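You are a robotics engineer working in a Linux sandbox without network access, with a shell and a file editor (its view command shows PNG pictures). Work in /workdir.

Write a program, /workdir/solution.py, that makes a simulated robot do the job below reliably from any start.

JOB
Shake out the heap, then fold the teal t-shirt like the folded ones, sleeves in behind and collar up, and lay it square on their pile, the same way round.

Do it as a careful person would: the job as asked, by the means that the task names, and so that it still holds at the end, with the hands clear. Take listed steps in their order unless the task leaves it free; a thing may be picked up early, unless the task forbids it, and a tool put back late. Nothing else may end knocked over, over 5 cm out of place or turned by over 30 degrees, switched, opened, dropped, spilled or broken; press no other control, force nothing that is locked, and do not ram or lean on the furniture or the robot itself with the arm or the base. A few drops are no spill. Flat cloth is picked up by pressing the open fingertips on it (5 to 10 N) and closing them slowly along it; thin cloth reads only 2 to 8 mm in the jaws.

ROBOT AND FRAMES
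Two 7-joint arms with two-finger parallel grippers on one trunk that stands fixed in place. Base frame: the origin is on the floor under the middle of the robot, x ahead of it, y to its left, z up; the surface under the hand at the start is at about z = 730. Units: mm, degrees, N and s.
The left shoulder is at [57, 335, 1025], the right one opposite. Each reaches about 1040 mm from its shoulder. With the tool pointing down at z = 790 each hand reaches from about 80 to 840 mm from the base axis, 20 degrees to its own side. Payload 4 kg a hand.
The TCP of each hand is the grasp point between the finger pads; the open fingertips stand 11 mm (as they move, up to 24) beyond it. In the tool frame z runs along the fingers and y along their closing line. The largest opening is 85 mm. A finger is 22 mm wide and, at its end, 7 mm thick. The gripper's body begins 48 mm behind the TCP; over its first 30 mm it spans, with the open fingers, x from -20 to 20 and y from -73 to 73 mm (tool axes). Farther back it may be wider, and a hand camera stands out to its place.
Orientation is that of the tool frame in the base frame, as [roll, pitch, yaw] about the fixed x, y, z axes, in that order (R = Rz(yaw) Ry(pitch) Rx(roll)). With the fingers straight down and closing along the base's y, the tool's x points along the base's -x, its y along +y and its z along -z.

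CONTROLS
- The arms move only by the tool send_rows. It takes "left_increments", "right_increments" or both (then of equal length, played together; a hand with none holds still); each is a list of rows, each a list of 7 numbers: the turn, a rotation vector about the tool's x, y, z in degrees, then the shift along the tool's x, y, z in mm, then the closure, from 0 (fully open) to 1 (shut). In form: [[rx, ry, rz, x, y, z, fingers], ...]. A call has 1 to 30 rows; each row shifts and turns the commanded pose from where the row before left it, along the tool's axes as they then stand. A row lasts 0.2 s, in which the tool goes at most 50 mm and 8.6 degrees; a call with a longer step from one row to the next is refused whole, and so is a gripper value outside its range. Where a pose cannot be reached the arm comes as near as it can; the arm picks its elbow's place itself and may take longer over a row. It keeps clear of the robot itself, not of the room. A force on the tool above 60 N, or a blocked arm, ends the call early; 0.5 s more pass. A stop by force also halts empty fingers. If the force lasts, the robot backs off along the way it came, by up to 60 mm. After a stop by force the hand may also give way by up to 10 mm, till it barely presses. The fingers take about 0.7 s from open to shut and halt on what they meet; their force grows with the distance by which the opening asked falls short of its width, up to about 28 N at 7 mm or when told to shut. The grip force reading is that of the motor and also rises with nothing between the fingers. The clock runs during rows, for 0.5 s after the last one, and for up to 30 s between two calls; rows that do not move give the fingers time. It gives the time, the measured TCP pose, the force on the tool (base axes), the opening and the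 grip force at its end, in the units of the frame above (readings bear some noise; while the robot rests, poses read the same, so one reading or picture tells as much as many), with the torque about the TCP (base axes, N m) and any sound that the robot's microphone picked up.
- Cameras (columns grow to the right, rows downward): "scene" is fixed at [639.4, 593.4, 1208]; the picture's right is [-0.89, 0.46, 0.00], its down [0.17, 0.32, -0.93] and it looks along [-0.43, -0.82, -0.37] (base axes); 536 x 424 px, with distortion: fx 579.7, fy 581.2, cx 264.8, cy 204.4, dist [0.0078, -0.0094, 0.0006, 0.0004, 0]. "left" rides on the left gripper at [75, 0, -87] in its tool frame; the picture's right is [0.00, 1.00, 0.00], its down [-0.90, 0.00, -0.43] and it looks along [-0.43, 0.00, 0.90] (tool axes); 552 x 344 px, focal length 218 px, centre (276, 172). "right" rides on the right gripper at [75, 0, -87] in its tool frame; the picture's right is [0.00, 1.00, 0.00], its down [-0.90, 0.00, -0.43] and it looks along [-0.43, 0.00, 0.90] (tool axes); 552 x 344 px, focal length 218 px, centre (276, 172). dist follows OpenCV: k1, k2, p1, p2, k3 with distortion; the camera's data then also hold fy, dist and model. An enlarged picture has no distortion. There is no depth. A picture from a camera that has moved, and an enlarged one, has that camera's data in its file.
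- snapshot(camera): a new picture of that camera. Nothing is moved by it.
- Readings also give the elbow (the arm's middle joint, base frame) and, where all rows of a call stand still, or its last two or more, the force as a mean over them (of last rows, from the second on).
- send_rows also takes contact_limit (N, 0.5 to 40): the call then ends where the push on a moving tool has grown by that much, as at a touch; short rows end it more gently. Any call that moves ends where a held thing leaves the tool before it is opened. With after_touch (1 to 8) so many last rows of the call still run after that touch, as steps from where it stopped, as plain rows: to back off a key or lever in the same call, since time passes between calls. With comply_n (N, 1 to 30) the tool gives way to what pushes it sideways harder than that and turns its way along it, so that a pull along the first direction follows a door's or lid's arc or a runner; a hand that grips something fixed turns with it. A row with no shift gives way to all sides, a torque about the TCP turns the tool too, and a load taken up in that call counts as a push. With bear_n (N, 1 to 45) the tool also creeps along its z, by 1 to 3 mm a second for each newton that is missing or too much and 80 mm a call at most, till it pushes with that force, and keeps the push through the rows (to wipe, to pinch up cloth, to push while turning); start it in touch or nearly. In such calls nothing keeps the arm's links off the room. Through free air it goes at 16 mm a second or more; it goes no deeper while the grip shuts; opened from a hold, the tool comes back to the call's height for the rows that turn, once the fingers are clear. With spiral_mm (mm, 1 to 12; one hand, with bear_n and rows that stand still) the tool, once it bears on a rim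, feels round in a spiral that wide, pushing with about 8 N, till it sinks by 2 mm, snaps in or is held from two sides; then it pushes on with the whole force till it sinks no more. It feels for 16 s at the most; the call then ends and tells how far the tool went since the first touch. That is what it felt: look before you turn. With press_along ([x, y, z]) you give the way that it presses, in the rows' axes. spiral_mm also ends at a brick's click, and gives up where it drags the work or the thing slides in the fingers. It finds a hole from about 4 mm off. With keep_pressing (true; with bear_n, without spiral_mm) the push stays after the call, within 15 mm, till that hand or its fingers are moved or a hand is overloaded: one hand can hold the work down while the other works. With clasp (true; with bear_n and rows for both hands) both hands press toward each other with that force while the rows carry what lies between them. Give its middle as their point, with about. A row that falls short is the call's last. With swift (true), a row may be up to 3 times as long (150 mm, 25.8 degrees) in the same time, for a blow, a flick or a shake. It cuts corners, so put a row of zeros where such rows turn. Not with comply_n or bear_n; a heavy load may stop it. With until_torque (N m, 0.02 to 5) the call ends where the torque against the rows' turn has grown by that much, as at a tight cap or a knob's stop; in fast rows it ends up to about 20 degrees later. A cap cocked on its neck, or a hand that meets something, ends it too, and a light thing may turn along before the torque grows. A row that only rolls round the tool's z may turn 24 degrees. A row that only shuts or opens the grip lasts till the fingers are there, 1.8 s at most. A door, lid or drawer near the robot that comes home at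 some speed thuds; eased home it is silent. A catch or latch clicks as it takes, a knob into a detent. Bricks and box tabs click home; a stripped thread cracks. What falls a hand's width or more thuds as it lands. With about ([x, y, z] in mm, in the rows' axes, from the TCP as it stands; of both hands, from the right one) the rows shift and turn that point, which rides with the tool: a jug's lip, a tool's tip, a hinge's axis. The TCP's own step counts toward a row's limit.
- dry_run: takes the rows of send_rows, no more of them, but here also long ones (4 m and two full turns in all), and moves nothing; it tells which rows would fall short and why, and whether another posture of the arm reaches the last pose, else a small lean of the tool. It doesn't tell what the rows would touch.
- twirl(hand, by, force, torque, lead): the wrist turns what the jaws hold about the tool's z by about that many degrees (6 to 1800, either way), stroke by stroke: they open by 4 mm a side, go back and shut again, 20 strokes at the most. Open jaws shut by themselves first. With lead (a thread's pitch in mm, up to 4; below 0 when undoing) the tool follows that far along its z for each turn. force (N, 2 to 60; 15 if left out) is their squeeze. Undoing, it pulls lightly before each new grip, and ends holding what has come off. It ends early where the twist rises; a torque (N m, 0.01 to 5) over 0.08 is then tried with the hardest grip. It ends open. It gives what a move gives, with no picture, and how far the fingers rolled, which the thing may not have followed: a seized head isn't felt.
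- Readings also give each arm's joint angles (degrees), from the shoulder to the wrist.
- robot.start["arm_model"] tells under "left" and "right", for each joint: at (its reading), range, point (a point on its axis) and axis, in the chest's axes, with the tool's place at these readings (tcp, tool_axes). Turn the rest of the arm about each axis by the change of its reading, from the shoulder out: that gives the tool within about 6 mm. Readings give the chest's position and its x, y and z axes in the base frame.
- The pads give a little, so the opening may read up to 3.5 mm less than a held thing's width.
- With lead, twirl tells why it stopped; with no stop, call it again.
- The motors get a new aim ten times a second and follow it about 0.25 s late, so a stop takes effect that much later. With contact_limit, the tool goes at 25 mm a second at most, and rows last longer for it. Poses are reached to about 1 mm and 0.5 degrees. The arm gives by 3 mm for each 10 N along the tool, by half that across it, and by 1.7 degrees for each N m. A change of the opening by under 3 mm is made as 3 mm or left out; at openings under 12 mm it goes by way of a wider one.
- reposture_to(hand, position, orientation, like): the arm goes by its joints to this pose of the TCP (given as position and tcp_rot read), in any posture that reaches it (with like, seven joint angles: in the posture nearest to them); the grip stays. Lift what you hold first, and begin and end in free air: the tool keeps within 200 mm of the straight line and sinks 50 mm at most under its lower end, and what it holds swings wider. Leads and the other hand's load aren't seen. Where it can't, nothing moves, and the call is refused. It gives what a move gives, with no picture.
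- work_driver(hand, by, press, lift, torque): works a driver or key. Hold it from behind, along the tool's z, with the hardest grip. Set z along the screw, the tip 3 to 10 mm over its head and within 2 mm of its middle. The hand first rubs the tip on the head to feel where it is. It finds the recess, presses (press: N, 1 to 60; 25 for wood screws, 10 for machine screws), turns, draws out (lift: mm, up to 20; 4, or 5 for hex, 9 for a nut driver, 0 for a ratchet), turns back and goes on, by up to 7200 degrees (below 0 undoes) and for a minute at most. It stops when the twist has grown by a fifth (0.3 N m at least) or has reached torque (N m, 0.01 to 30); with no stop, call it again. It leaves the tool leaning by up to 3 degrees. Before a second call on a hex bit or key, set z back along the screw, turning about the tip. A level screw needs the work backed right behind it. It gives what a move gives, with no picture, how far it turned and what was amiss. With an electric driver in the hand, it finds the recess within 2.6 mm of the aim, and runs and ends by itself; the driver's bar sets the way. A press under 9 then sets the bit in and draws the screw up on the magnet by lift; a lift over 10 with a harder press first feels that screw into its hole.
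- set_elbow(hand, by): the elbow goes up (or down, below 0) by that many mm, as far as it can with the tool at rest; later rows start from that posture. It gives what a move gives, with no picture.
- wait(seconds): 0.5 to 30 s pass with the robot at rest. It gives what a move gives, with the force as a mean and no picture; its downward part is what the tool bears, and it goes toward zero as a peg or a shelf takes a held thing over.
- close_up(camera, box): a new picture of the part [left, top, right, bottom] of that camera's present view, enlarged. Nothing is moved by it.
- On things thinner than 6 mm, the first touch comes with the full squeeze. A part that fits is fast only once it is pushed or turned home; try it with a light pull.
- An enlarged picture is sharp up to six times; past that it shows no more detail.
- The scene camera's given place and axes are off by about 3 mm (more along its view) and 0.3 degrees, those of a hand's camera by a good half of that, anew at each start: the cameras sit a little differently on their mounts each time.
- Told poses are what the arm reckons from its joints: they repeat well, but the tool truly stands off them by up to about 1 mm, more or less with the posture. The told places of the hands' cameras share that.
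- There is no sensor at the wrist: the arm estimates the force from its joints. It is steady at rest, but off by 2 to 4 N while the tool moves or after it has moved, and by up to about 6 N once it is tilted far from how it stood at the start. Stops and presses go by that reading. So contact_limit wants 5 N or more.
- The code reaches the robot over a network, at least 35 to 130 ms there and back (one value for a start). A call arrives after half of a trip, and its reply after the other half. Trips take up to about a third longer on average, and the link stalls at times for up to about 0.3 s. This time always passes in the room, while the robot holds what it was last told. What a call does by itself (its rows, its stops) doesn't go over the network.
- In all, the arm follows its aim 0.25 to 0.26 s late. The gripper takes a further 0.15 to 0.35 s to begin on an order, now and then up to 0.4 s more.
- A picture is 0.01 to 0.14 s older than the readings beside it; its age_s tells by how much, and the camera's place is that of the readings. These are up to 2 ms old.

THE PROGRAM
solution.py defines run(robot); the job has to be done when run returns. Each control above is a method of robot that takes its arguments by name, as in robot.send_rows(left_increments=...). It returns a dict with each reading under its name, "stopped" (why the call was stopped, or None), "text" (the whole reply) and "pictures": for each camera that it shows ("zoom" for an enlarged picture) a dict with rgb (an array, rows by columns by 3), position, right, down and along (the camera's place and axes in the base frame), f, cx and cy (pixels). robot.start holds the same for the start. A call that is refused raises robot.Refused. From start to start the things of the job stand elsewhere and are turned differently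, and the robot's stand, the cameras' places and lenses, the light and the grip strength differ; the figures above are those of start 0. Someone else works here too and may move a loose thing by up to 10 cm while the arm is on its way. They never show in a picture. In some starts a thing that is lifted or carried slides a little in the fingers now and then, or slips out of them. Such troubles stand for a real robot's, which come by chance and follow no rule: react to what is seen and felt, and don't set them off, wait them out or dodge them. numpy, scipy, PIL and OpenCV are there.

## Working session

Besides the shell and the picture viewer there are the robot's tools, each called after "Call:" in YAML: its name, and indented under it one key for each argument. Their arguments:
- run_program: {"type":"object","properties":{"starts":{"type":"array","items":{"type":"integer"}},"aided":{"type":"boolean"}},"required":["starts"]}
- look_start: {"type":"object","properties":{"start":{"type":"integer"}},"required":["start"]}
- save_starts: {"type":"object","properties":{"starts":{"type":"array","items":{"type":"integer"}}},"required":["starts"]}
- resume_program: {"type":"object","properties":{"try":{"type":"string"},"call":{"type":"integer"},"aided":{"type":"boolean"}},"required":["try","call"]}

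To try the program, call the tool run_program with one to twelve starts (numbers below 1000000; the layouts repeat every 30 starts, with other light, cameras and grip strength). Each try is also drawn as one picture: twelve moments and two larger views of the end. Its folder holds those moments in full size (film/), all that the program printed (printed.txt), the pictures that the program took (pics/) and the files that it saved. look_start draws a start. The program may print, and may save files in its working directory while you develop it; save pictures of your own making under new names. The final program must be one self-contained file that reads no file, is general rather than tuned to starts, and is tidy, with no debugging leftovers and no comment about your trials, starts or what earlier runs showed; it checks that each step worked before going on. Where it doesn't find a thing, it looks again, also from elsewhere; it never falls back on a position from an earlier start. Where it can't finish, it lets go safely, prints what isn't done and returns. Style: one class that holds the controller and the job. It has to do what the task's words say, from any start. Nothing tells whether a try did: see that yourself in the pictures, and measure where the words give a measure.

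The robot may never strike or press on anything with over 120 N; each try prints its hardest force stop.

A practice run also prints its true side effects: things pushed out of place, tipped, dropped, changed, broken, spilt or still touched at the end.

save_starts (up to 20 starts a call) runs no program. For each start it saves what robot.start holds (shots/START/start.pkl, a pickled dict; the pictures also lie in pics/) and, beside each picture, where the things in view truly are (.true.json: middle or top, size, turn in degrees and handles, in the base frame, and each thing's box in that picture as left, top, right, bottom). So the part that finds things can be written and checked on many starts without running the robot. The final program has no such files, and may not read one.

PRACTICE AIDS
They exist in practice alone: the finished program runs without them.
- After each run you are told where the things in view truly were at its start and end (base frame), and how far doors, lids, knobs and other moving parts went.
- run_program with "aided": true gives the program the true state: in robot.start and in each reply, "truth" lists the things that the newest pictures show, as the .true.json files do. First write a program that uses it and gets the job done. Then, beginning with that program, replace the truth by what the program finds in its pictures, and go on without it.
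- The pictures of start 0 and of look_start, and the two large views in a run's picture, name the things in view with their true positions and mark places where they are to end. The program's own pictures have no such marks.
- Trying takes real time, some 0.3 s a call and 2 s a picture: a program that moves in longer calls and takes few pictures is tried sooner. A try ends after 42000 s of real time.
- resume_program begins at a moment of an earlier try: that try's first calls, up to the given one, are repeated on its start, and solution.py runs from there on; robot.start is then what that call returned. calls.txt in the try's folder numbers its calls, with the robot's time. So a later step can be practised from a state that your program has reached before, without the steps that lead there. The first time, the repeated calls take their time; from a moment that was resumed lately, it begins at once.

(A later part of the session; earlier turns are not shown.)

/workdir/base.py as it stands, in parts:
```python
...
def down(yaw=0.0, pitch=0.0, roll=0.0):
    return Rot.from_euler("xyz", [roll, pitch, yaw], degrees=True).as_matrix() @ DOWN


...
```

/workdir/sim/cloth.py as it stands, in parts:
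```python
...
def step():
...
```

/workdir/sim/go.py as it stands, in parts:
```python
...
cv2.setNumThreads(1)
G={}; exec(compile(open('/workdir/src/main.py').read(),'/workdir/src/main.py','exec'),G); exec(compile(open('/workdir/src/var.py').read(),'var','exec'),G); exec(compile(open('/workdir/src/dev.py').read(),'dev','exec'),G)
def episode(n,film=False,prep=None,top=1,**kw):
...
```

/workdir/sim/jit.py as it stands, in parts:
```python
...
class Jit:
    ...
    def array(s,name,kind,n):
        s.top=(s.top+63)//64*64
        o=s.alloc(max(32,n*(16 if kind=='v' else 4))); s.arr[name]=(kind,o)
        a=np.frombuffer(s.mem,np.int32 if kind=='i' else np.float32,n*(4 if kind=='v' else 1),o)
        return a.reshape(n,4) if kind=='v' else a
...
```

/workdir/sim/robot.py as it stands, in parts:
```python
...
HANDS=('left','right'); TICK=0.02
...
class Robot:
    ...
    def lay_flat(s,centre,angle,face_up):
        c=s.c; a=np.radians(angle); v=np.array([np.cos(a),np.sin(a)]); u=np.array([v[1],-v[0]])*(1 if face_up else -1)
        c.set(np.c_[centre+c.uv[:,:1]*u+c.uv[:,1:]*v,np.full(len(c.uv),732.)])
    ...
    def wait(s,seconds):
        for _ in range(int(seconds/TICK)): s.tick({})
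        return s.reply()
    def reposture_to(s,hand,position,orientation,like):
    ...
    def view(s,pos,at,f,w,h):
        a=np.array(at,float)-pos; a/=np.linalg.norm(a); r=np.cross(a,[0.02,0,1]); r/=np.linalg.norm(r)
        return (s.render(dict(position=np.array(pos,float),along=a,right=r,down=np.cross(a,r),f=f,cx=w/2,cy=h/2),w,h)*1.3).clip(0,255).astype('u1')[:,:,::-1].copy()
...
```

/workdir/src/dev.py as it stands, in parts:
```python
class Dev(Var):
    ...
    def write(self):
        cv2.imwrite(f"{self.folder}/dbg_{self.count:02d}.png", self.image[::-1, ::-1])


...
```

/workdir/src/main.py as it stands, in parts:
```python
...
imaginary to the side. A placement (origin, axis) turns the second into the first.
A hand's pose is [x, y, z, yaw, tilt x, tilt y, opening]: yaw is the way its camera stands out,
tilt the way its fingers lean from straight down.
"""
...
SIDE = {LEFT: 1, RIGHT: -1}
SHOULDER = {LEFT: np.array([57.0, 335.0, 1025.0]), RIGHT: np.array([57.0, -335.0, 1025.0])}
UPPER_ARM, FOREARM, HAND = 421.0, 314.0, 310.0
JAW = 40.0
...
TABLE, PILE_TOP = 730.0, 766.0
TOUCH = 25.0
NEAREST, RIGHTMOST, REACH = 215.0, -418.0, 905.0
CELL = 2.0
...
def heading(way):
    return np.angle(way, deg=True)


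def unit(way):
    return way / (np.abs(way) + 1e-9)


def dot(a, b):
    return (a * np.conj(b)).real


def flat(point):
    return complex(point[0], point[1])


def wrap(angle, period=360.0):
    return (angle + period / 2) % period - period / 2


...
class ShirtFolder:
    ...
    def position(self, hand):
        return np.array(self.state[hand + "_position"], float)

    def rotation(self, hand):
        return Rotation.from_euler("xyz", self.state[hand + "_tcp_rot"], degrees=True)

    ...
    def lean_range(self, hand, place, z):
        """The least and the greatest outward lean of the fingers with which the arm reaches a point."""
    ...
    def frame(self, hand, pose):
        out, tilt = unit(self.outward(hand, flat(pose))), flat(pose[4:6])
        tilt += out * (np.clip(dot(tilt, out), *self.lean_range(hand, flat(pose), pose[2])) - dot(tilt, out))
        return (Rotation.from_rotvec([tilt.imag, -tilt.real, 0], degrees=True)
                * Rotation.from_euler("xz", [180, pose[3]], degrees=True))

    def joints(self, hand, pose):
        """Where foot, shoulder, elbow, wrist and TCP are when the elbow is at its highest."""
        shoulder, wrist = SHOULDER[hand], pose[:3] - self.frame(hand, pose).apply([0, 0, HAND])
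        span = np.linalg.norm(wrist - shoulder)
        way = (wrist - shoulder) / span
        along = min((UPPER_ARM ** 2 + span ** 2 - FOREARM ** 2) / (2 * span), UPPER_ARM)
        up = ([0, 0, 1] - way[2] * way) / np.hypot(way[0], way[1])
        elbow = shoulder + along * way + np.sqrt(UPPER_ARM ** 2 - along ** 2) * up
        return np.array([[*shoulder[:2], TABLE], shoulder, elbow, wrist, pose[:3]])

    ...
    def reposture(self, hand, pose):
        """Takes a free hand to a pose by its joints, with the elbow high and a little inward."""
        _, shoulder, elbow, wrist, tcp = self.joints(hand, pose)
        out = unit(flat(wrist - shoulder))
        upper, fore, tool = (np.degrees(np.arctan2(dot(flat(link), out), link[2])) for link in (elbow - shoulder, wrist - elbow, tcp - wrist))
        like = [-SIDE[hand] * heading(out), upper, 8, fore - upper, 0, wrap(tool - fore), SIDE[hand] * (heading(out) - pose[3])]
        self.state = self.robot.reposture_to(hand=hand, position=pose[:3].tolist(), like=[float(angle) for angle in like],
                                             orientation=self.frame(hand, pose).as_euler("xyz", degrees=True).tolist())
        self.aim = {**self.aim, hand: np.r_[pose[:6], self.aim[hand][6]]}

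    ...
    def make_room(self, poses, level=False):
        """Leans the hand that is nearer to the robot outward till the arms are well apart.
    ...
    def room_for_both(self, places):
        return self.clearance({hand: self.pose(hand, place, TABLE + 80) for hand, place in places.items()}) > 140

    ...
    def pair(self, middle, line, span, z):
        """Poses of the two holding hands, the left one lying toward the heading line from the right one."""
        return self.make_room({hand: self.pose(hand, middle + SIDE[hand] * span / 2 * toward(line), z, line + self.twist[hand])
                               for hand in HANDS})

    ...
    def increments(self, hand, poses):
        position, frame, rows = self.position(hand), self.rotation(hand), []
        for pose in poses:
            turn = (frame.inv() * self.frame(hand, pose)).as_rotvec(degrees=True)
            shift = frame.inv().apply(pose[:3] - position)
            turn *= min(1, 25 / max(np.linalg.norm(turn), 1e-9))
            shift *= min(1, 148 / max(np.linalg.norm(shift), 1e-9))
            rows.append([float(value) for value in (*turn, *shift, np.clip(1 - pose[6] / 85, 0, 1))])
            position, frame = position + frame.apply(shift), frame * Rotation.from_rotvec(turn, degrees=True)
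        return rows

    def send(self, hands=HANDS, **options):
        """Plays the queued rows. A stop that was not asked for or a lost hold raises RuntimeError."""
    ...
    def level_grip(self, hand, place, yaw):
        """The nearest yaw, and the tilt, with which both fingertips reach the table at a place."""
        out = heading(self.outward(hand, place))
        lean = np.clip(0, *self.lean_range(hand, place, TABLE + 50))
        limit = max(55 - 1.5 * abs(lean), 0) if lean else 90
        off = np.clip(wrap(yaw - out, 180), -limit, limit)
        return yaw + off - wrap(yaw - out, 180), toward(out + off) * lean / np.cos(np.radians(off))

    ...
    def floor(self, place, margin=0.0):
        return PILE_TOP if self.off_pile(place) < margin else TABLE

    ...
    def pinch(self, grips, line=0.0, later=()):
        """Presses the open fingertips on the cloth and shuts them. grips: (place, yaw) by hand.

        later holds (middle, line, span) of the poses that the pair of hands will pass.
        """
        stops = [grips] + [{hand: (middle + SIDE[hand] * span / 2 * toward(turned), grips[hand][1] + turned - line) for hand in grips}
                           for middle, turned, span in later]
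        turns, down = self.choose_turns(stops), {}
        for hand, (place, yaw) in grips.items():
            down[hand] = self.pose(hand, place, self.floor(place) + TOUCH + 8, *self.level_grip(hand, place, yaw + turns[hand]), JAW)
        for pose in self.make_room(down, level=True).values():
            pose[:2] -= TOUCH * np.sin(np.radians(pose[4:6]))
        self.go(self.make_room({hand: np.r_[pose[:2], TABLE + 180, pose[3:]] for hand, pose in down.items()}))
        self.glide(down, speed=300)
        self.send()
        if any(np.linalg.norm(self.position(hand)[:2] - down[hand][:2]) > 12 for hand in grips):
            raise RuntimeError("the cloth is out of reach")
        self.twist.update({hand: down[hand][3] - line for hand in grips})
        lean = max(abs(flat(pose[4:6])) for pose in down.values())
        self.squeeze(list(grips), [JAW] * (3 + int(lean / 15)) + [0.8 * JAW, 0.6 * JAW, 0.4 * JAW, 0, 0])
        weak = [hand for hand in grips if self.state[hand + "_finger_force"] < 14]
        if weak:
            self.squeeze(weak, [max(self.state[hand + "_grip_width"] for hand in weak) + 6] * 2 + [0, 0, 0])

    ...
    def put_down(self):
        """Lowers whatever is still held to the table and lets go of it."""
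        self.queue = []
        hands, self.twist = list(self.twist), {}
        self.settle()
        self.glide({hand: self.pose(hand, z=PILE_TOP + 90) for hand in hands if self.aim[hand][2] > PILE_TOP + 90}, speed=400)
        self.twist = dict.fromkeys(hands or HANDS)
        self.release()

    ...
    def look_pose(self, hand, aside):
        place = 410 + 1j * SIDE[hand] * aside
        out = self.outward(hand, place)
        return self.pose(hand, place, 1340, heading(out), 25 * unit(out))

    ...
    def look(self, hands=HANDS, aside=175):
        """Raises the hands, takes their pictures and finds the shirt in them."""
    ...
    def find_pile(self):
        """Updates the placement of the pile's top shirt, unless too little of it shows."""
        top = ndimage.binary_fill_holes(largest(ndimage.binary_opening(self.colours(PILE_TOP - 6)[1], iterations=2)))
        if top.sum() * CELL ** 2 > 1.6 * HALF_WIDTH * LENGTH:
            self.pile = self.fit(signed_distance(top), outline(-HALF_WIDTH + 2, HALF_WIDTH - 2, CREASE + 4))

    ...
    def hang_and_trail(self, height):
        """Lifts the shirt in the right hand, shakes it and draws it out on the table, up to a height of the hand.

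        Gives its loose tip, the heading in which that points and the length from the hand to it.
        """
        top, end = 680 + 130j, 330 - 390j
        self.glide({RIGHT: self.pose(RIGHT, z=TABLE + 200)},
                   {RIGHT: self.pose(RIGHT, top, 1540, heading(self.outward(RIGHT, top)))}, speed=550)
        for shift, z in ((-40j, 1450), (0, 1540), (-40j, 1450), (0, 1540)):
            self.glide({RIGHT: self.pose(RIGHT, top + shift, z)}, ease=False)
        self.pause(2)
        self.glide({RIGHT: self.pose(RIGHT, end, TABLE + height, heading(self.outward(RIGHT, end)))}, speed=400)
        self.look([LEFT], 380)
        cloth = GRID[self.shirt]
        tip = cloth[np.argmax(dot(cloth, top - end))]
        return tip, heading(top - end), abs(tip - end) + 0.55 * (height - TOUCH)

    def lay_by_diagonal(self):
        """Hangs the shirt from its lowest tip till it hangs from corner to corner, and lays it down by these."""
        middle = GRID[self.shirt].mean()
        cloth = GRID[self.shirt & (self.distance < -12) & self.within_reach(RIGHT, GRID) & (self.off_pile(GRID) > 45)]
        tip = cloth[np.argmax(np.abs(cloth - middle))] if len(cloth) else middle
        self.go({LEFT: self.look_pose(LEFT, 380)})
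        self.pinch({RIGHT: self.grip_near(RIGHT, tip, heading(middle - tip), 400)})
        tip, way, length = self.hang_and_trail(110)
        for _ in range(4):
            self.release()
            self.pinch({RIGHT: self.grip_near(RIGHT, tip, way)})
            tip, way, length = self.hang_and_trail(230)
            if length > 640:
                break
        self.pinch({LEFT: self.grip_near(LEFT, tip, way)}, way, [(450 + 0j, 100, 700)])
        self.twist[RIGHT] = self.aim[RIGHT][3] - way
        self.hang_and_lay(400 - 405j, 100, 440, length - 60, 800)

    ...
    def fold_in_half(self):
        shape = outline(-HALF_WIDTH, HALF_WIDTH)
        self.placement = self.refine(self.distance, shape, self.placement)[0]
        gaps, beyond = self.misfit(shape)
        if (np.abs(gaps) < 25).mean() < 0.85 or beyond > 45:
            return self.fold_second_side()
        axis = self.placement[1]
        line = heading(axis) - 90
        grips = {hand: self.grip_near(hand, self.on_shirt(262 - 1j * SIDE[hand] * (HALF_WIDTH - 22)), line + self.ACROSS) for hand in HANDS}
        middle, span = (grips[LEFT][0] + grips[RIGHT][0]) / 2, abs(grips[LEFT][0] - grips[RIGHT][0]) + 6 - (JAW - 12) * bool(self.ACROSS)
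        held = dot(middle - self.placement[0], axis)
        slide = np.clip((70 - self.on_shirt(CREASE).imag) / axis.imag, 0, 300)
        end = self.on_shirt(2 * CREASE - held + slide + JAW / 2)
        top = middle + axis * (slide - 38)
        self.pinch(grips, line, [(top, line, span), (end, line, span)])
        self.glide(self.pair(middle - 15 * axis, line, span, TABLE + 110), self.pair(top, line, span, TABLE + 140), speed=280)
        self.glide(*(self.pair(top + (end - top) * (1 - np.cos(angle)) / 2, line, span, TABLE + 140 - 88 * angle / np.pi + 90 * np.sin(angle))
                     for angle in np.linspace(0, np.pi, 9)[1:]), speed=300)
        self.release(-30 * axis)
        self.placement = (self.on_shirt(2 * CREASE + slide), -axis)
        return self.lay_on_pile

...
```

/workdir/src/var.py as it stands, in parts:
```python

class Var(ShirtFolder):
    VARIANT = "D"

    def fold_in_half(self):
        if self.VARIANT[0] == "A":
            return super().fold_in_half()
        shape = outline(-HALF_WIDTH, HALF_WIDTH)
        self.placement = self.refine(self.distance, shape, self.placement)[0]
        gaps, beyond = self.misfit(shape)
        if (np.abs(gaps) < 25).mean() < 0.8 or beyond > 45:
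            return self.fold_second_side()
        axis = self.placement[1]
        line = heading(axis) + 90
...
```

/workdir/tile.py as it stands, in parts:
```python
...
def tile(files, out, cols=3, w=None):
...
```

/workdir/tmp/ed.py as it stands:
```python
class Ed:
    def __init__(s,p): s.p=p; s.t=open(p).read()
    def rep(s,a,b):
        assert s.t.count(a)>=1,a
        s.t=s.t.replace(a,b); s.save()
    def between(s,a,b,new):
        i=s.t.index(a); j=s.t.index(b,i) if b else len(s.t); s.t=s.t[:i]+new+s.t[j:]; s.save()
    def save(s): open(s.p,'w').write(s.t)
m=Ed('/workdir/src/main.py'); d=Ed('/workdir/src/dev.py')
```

View /workdir/start0/pics/000_scene.png

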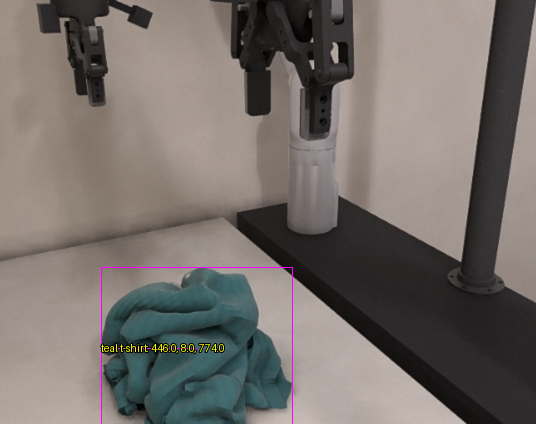

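```bash
cd /workdir; cat sim/piles.json; echo; ls runs; ls runs/006_start*/ | head -40; cat start0/pics/*.true.json 2>/dev/null | head -50; ls shots/0 shots/0/pics; cat shots/0/pics/*scene*.true.json
```

```text
{"0": [466.0, 400.0, 4.0], "1": [446.0, 415.0, 4.0], "2": [512.0, 457.0, -5.0], "3": [389.0, 443.0, 1.0], "4": [419.0, 481.0, -1.0], "5": [476.0, 394.0, -18.0], "6": [457.0, 441.0, 14.0], "7": [463.0, 459.0, -13.0], "8": [425.0, 383.0, 5.0], "10": [474.0, 523.0, 22.0], "11": [459.0, 427.0, 1.0], "12": [477.0, 464.0, -3.0], "13": [432.0, 460.0, 7.0], "14": [507.0, 475.0, 20.0], "15": [494.0, 388.0, 2.0], "16": [430.0, 422.0, 8.0], "17": [458.0, 455.0, 15.0], "18": [506.0, 417.0, 20.0], "19": [406.0, 495.0, 4.0], "20": [516.0, 516.0, 20.0], "21": [462.0, 501.0, -6.0], "22": [475.0, 404.0, -12.0], "23": [457.0, 446.0, -11.0], "24": [469.0, 419.0, -14.0], "25": [513.0, 521.0, -8.0], "26": [474.0, 443.0, -15.0], "27": [491.0, 498.0, -1.0], "28": [464.0, 526.0, 10.0], "29": [474.0, 487.0, 17.0]}
002_start1
004_start0
005_start0
005_start1
005_start2
005_start3
006_start0
006_start1
006_start10
006_start12
006_start15
006_start19
006_start2
006_start22
006_start3
006_start5
006_start6
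006_start9
007_start3
007_start8
runs/006_start0/:
calls.txt
dbg_01_heap.png
dbg_02_laid.png
dbg_03_laid.png
dbg_04_laid.png
dbg_05_diag.png
film
film.png
pics
printed.txt
solution.py

runs/006_start1/:
calls.txt
dbg_01_heap.png
dbg_02_laid.png
dbg_03_laid.png
dbg_04_laid.png
dbg_05_diag.png
film
film.png
pics
printed.txt
solution.py

runs/006_start10/:
calls.txt
dbg_01_heap.png
dbg_02_laid.png
dbg_03_laid.png
dbg_04_laid.png
dbg_05_diag.png
film
film.png
pics
printed.txt
solution.py

runs/006_start12/:
shots/0:
pics
start.pkl

shots/0/pics:
000_left.json
000_left.png
000_left.true.json
000_right.json
000_right.png
000_right.true.json
000_scene.json
000_scene.png
000_scene.true.json
{"time_s": 0.0, "things": [{"name": "teal t-shirt", "centre": [446.0, 8.0, 774.0], "corners": [[338.0, 79.0, 740.0], [383.0, -68.0, 791.0], [536.0, -63.0, 733.0], [512.0, 153.0, 737.0]], "top_z": 874.0, "own_corners": [[540.0, 15.0, 733.0], [436.0, -11.0, 732.0], [527.0, 133.0, 742.0], [515.0, -52.0, 731.0]], "lies_open": 0.12, "neck": [337.0, 39.0, 734.0], "box": [101, 267, 292, 425]}, {"name": "folded purple t-shirt", "centre": [466.0, 400.0, 759.0], "size": [286.0, 372.0, 20.0], "yaw": -86.0, "tilt": 0, "foot_top_z": [750.0, 769.0]}, {"name": "folded grey t-shirt", "centre": [482.0, 408.0, 739.0], "size": [286.0, 372.0, 20.0], "yaw": -89.0, "tilt": 0, "foot_top_z": [726.0, 752.0]}]}
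```

```bash
cd /workdir; cat tile.py; python3 - <<'E'
import cv2,glob
from tile import tile
ims=[cv2.imread(f'runs/006_start{n}/dbg_05_diag.png') for n in (0,1,2,3,5,6)]
print([i.shape for i in ims])
tile([cv2.resize(i,None,fx=630/i.shape[1],fy=630/i.shape[1],interpolation=cv2.INTER_AREA) for i in ims],'tmp/a.png',3)
E
```

```text
import sys, cv2, numpy as np, os
def tile(files, out, cols=3, w=None):
    ims=[]
    for f in files:
        im=cv2.imread(f) if isinstance(f,str) else f
        if w: im=cv2.resize(im,(w,int(im.shape[0]*w/im.shape[1])),interpolation=cv2.INTER_AREA if w<im.shape[1] else cv2.INTER_CUBIC)
        im=im.copy()
        if isinstance(f,str): cv2.putText(im,'/'.join(f.split('/')[-3::2]),(4,14),0,0.45,(0,255,255),1)
        ims.append(im)
    H=max(i.shape[0] for i in ims); W=max(i.shape[1] for i in ims)
    rows=(len(ims)+cols-1)//cols
    o=np.zeros((rows*H,cols*W,3),np.uint8)
    for k,im in enumerate(ims):
        o[k//cols*H:k//cols*H+im.shape[0],k%cols*W:k%cols*W+im.shape[1]]=im
    cv2.imwrite(out,o)
if __name__=='__main__':
    tile(sys.argv[4:],sys.argv[1],int(sys.argv[2]),int(sys.argv[3]) or None)
[(450, 650, 3), (450, 650, 3), (450, 650, 3), (450, 650, 3), (450, 650, 3), (450, 650, 3)]
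```

View /workdir/tmp/a.png

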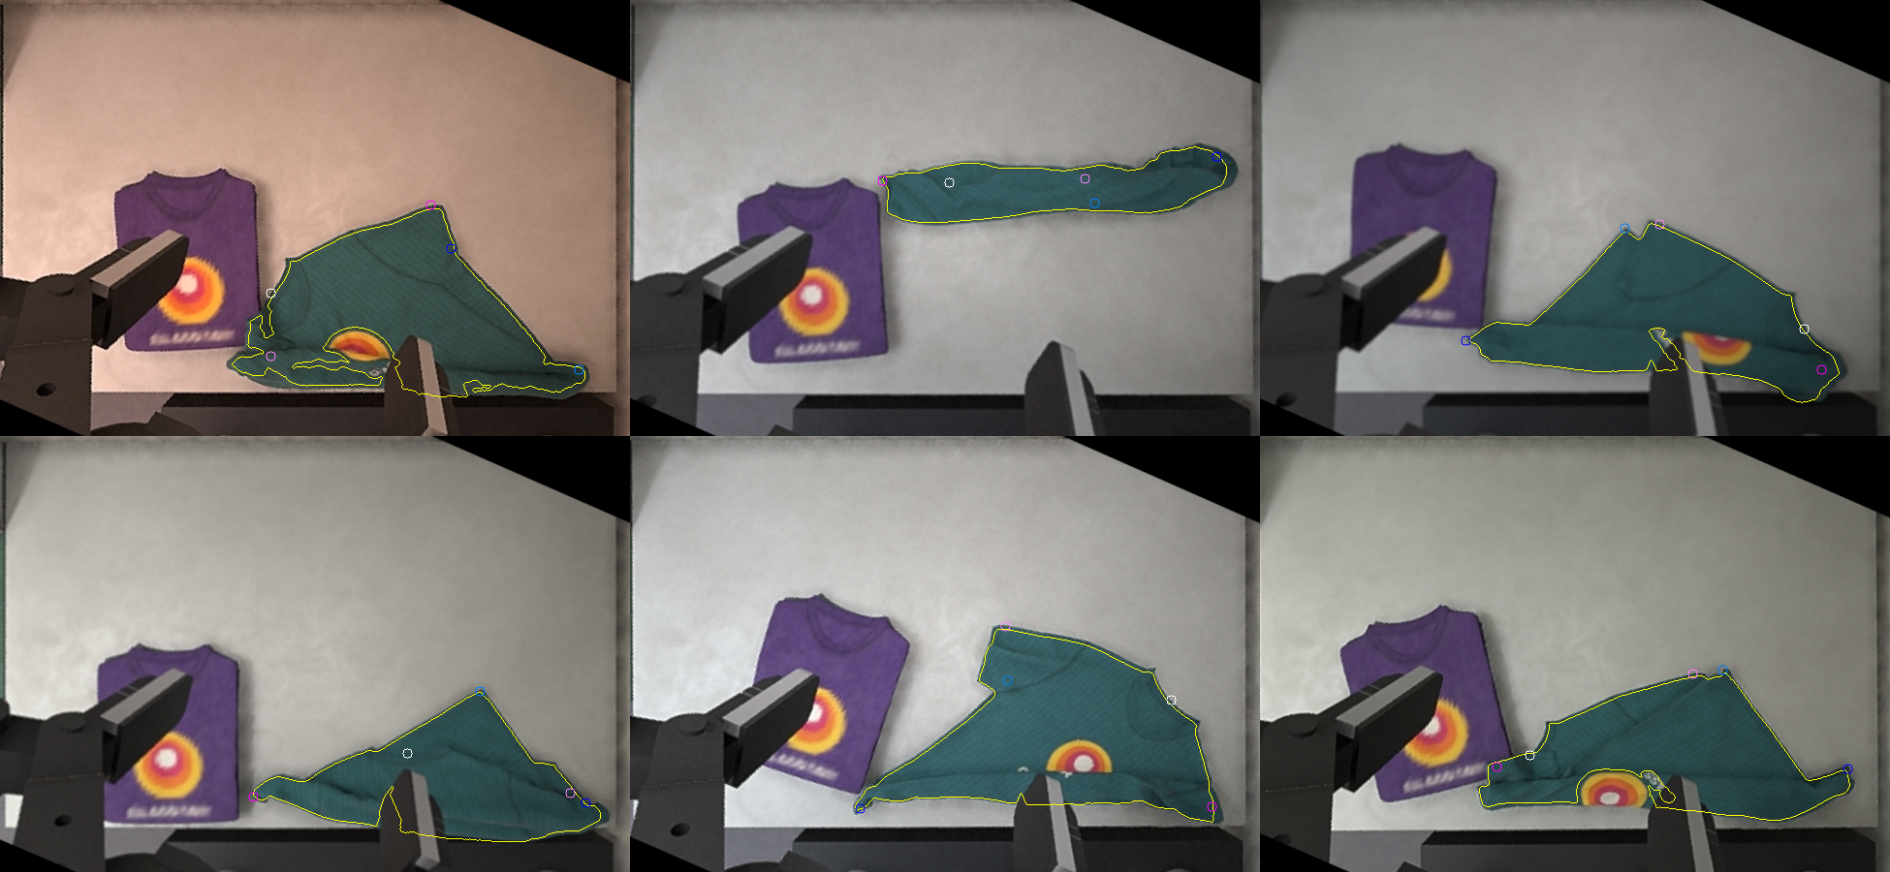

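```bash
cd /workdir; cp src/main.py tmp/main_v1.py; sed -n 304,327p src/main.py; sed -n 213,246p sim/robot.py; grep -n "TOUCH" src/*.py | grep -v a_base
```

```text
        places = (places - self.pile[0]) / self.pile[1] - CREASE - LENGTH / 2
        return np.maximum(np.abs(np.real(places)) - LENGTH / 2, np.abs(np.imag(places)) - HALF_WIDTH)

    def floor(self, place, margin=0.0):
        return PILE_TOP if self.off_pile(place) < margin else TABLE

    def grip_near(self, hand, place, yaw, radius=120):
        """The place nearest to the given one where both fingertips come down on the shirt, and the yaw there."""
        yaw = self.level_grip(hand, place, yaw)[0]
        spots = GRID[self.shirt & (np.abs(GRID - place) < radius)]
        spots = spots[self.within_reach(hand, spots) & (np.abs(self.off_pile(spots) - 12) > 32)]
        for pad in (7 + 0.5j * JAW, 7 - 0.5j * JAW, -7 + 0.5j * JAW, -7 - 0.5j * JAW):
            spots = spots[sample(self.distance, spots + pad * toward(yaw)) < -3 - 5 * self.mishaps]
        if not len(spots):
            raise RuntimeError("there is no cloth to pinch")
        return spots[np.argmin(np.abs(spots - place))], yaw

    def choose_turns(self, stops):
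        """Half turns of the hands that suit wrists and cameras at all stops, each of (place, yaw) by hand."""
        hands = list(stops[0])

        def strain(turns):
            rolls, worst = [], 0.0
            for stop in stops:
        for h in HANDS:
            p,R,P,_=s.arm[h].fk(s.q[h]); p,R=s.p[h],s.R[h]; w=s.w[h]/2; e=ext(s.w[h])
            for k in(-1,1):
                add(box(p,R,(-11,11),(k*w,k*(w+7)),(e-40,e)),(30,30,30)); add(box(p,R,(-16,16),(k*(w+2),k*(w+30)),(-70,e-40)),(25,25,25))
            if h!=skip: add(box(p,R,(-35,35),(-40,40),(-140,-50)),(25,25,25)); add(box(p,R,(50,95),(-45,45),(-115,-88)),(190,190,190)); add(limb(p-R[:,2]*140,P[5],38),(170,170,170))
            add(limb(P[5],P[3],38),(170,170,170)); add(limb(P[3],P[1],40),(170,170,170)); add(limb(P[1]*[1,1,0]+[0,0,750],P[1],42),(170,170,170))
        add(box(np.zeros(3),np.eye(3),(-50,180),(-480,480),(725,755)),(30,28,28))
        T=np.vstack([c.T]+[BOX+len(c.uv)+8*i for i in range(len(col))])
        return np.vstack(V),T,np.array(col,float)
    def render(s,cam,w,h,skip=None):
        c=s.c; V,T,col=s.scene(skip); I,B,Z=c.raster(V,T,cam,w,h); f4=lambda v:np.asarray(v,'f4')
        ray=f4(cam['along'])+f4((np.arange(w)+.5-cam['cx'])/cam['f'])[None,:,None]*f4(cam['right'])+f4((np.arange(h)+.5-cam['cy'])/cam['f'])[:,None,None]*f4(cam['down'])
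        def plane(z):
            t=(z-cam['position'][2])/np.minimum(ray[...,2],-1e-3); return f4(cam['position'][0]+t*ray[...,0]),f4(cam['position'][1]+t*ray[...,1]),t
        x,y,far=plane(730); im=np.empty((h,w,3),'f4'); im[:]=(150,147,143); im*=(1.05+(y-300)/4000).clip(.7,1.2)[...,None]
        im[(x>1003)|(y<-495)]=(135,128,115); im[(x<1003)&(y>800)]=(55,85,65); a=np.radians(s.pile[2])
        for z in(740,749,758,766):
            x,y,t=plane(z); x-=s.pile[0]; y-=s.pile[1]
            g=cv2.remap(s.ptex,f4(200-x*np.sin(a)+y*np.cos(a)),f4(200+x*np.cos(a)+y*np.sin(a)-(14 if z<750 else 0)),cv2.INTER_NEAREST); m=g[...,2]>0
            im[m]=g[m] if z>750 else(40,40,42); far=np.where(m,t,far)
        nt=len(c.T); vis=(I>=0)&(Z*(far+3)>1); m=vis&(I<nt); k=c.T[I[m]]; b=B[m][...,None]; c.f['normals']()
        n=(c.NR[k,:3]*b).sum(1); uv=((c.uv[k]*b).sum(1)+400).astype(int); x=c.x; fn=np.cross(x[c.T[:,1]]-x[c.T[:,0]],x[c.T[:,2]]-x[c.T[:,0]])
        front=(fn[I[m]]*ray[m]).sum(1)<0
        im[m]=np.where(front[:,None],s.tex[0][uv[:,1],uv[:,0]],s.tex[1][uv[:,1],uv[:,0]])*(0.5+0.55*np.abs(n@[.25,.35,.9]))[:,None]
        m2=vis&~m; im[m2]=col[(I[m2]-nt)//12]*(0.8+0.04*((I[m2]-nt)%12//2))[:,None]
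        d=f4(np.minimum(np.where(m,1/(Z+1e-9),far),3000)); im*=(1-np.clip((d-cv2.GaussianBlur(d,(0,0),w/250))/14,0,.4))[...,None]
        return im
    def camera(s,h):
        p,R=s.p[h],s.R[h]; return dict(position=p+R@[75,0,-87],right=R[:,1].copy(),down=R@[-.9028,0,-.43],along=R@[-.43,0,.9028],f=217.5,cx=276.,cy=172.)
    def shoot(s,h,cam,over):
        dp,dR=s.err[h]; true=dict(position=cam['position']+dp,**{k:dR@cam[k] for k in('right','down','along')},**{k:cam[k]*over for k in('f','cx','cy')})
        im=cv2.resize(s.render(true,552*over,344*over,h),(552,344),interpolation=cv2.INTER_AREA); im=cv2.GaussianBlur(im,(0,0),.5)
        cam['rgb']=(im*s.cast[h]+s.rs.randn(344,552,1)*2).clip(0,255).astype('u1'); s.wait(.12); return cam
    def snapshot(s,camera): return dict(pictures={camera:s.shoot(camera,s.camera(camera),2)})
src/main.py:25:TOUCH = 25.0
src/main.py:349:            down[hand] = self.pose(hand, place, self.floor(place) + TOUCH + 8, *self.level_grip(hand, place, yaw + turns[hand]), JAW)
src/main.py:351:            pose[:2] -= TOUCH * np.sin(np.radians(pose[4:6]))
src/main.py:516:        return tip, heading(top - end), abs(tip - end) + 0.55 * (height - TOUCH)
src/main.py:541:        away, top = toward(line - 90), TABLE + TOUCH + drop + 15
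src/main.py:554:        stops = [self.pair(middle + back * away, line, span, TABLE + TOUCH + rise) for back, rise in ((30, 28), (0, 12))]
src/main.py:630:                                      TABLE + TOUCH + 14 * angle / np.pi + np.sin(angle) * (15 + 0.25 * travel[hand]))
src/main.py:640:        self.carry(middle - drop, 90, span, TABLE + TOUCH + drop)
src/main.py:642:        self.glide(self.pair(middle - 25, 90, span, TABLE + TOUCH + 22), self.pair(middle, 90, span, TABLE + TOUCH + 10), speed=350)
src/main.py:706:                     [TABLE + 50, TABLE + 130, PILE_TOP + 130, PILE_TOP + 130, PILE_TOP + 110, PILE_TOP + TOUCH + 18]]
src/var.py:23:        self.glide(*(self.pair(middle + (end - middle) * (1 - np.cos(angle)) / 2, line, span, TABLE + TOUCH + 26 * angle / np.pi + 140 * np.sin(angle))
src/var.py:45:        top = PILE_TOP + TOUCH + drop + 25
src/var.py:50:        self.glide(self.pair(first + (last - first) * 0.5, final, span, PILE_TOP + TOUCH + drop * 0.62), self.pair(first + (last - first) * 0.9, final, span, PILE_TOP + TOUCH + 62), self.pair(last, final, span, PILE_TOP + TOUCH + 16), speed=200)
```

```bash
cd /workdir; python3 - <<'E'
exec(open('/workdir/tmp/ed.py').read())
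m.rep("UPPER_ARM, FOREARM, HAND = 421.0, 314.0, 310.0","UPPER_ARM, FOREARM, HAND, TIP = 421.0, 314.0, 334.0, 24.0")
m.rep("TOUCH = 25.0\n","")
m.rep("215.0, -418.0, 905.0","215.0, -418.0, 922.0")
m.rep("A hand's pose is [x, y, z, yaw, tilt x, tilt y, opening]: yaw is the way its camera stands out,\ntilt the way its fingers lean from straight down.","A hand's pose is [x, y, z, yaw, tilt x, tilt y, opening]: the place of its fingertips, the way\nits camera stands out, the way its fingers lean from straight down, and the gap between them.")
m.rep('''        return np.array(self.state[hand + "_position"], float)''','''        return self.state[hand + "_position"] + self.rotation(hand).apply([0, 0, TIP])''')
m.rep("wrist and TCP are","wrist and fingertips are")
m.between("        _, shoulder, elbow, wrist, tcp = self","        self.aim = {**self.aim, hand: np.r_[pose[:6]",'''        frame, (_, shoulder, elbow, wrist, tip) = self.frame(hand, pose), self.joints(hand, pose)
        out = unit(flat(wrist - shoulder))
        upper, fore, tool = (np.degrees(np.arctan2(dot(flat(link), out), link[2])) for link in (elbow - shoulder, wrist - elbow, tip - wrist))
        like = np.array([-SIDE[hand] * heading(out), upper, 8, fore - upper, 0, wrap(tool - fore), SIDE[hand] * (heading(out) - pose[3])])
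        self.state = self.robot.reposture_to(hand=hand, position=(tip - frame.apply([0, 0, TIP])).tolist(), like=like.tolist(),
                                             orientation=frame.as_euler("xyz", degrees=True).tolist())
''')
m.between("        position, frame, rows = self.position(hand)","            turn *= min",'''        frame, rows = self.rotation(hand), []
        position = np.array(self.state[hand + "_position"])
        for pose in poses:
            goal = self.frame(hand, pose)
            turn = (frame.inv() * goal).as_rotvec(degrees=True)
            shift = frame.inv().apply(pose[:3] - goal.apply([0, 0, TIP]) - position)
''')
m.rep("self.lean_range(hand, place, TABLE + 50)","self.lean_range(hand, place, TABLE + 25)")
m.rep("self.pose(hand, place, TABLE + 80)","self.pose(hand, place, TABLE + 56)")
m.rep("self.floor(place) + TOUCH + 8,","self.floor(place) + 9,")
m.rep('''        for pose in self.make_room(down, level=True).values():
            pose[:2] -= TOUCH * np.sin(np.radians(pose[4:6]))
''','''        self.make_room(down, level=True)
''')
m.rep("np.r_[pose[:2], TABLE + 180, pose[3:]]","np.r_[pose[:2], TABLE + 156, pose[3:]]")
m.rep("self.pose(hand, z=PILE_TOP + 90) for hand in hands if self.aim[hand][2] > PILE_TOP + 90","self.pose(hand, z=PILE_TOP + 66) for hand in hands if self.aim[hand][2] > PILE_TOP + 66")
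m.rep("place = 410 + 1j * SIDE[hand] * aside","place = 420 + 1j * SIDE[hand] * aside")
m.rep("self.pose(hand, place, 1340,","self.pose(hand, place, 1318,")
m.rep("z=TABLE + 200)}","z=TABLE + 176)}"); m.rep("1540","1516"); m.rep("1450","1426")
m.rep("0.55 * (height - TOUCH)","0.55 * height"); m.rep("hang_and_trail(110)","hang_and_trail(86)"); m.rep("hang_and_trail(230)","hang_and_trail(206)")
m.rep("TABLE + TOUCH + drop + 15","TABLE + drop + 16"); m.rep("TABLE + TOUCH + rise","TABLE + 1 + rise")
m.rep("TABLE + TOUCH + 14 * angle","TABLE + 1 + 14 * angle"); m.rep("TABLE + TOUCH + drop)","TABLE + drop)"); m.rep("TABLE + TOUCH + 22","TABLE + 23"); m.rep("TABLE + TOUCH + 10","TABLE + 11")
m.rep("[TABLE + 50, TABLE + 130, PILE_TOP + 130, PILE_TOP + 130, PILE_TOP + 110, PILE_TOP + TOUCH + 18]","[TABLE + 26, TABLE + 106, PILE_TOP + 106, PILE_TOP + 106, PILE_TOP + 86, PILE_TOP + 19]")
m.rep("TABLE + 110), self.pair(top, line, span, TABLE + 140)","TABLE + 86), self.pair(top, line, span, TABLE + 116)")
m.rep("TABLE + 140 - 88 * angle","TABLE + 116 - 88 * angle")
open('/workdir/src/var.py','w').write('''

class Var(ShirtFolder):
    pass
''')
E
cat > sim/three.py <<'E'
from go import *
sys.path.insert(0,'/workdir'); from tile import tile
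def shot(r,c,txt):
    keep={h:r.scene for h in HANDS}
    sc=r.scene; r.scene=lambda skip=None:(r.c.x,r.c.T,np.zeros((1,3)))
    im=r.view([c[0]-1,c[1],1500],[c[0],c[1],740],620,420,420); r.scene=sc
    cv2.putText(im,txt,(3,14),0,.5,(0,255,255),1); return im
def run(n,bend,first,steps,par={},ims=None,at=(565,-45),angle=88):
    for k,v in par.items(): G[k]=v
    def prep(r,s):
        r.lay_flat(np.array(at)+r.rs.uniform(-15,15,2),angle+r.rs.uniform(-4,4),n%2==0); step=s.fold_first_side
        for k in range(steps):
            s.look(); s.find_pile(); name=getattr(step,'__name__','')
            try: step=step()
            except RuntimeError as e: print('  X',e); s.put_down()
            s.send(); r.wait(1)
            if k>=first: ims.append(shot(r,r.c.x.mean(0),f'{n} b{bend} s{k}'))
            if step is None: break
        while len(ims)%(steps-first): ims.append(ims[-1]*0)
    episode(n,film=True,prep=prep,heap=False,cloth=dict(bend=bend))
if __name__=='__main__':
    ims=[]
    for a in eval(sys.argv[1]): run(a[0],a[1],0,4,*(a[2:] or [{}]),ims=ims)
    tile(ims,sys.argv[2] if len(sys.argv)>2 else '/workdir/tmp/a.png',4)
E
cd sim; time python3 three.py "[(0,17),(1,17),(3,22)]" 2>&1 | grep -v took
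```

```text
0 {'ok': False, 'edges': [-40.0, -6.0, 7.0, 56.0], 'neck': [122.0, 34.0], 'up': 0.98, 'top': 1.0, 'wob': 30, 'zmax': 816, 't': 140, 'awake': 25, 'calls': 31} 17s []
1 {'ok': False, 'edges': [-29.0, -13.0, -36.0, 58.0], 'neck': [113.0, -20.0], 'up': 0.97, 'top': 1.0, 'wob': 54, 'zmax': 808, 't': 138, 'awake': 22, 'calls': 31} 15s []
3 {'ok': False, 'edges': [4.0, 130.0, -684.0, -277.0], 'neck': [210.0, -638.0], 'up': -1.0, 'top': 0.83, 'wob': 158, 'zmax': 772, 't': 177, 'awake': 46, 'calls': 42} 25s []
real	0m58.157s
user	0m56.926s
sys	0m0.987s
```

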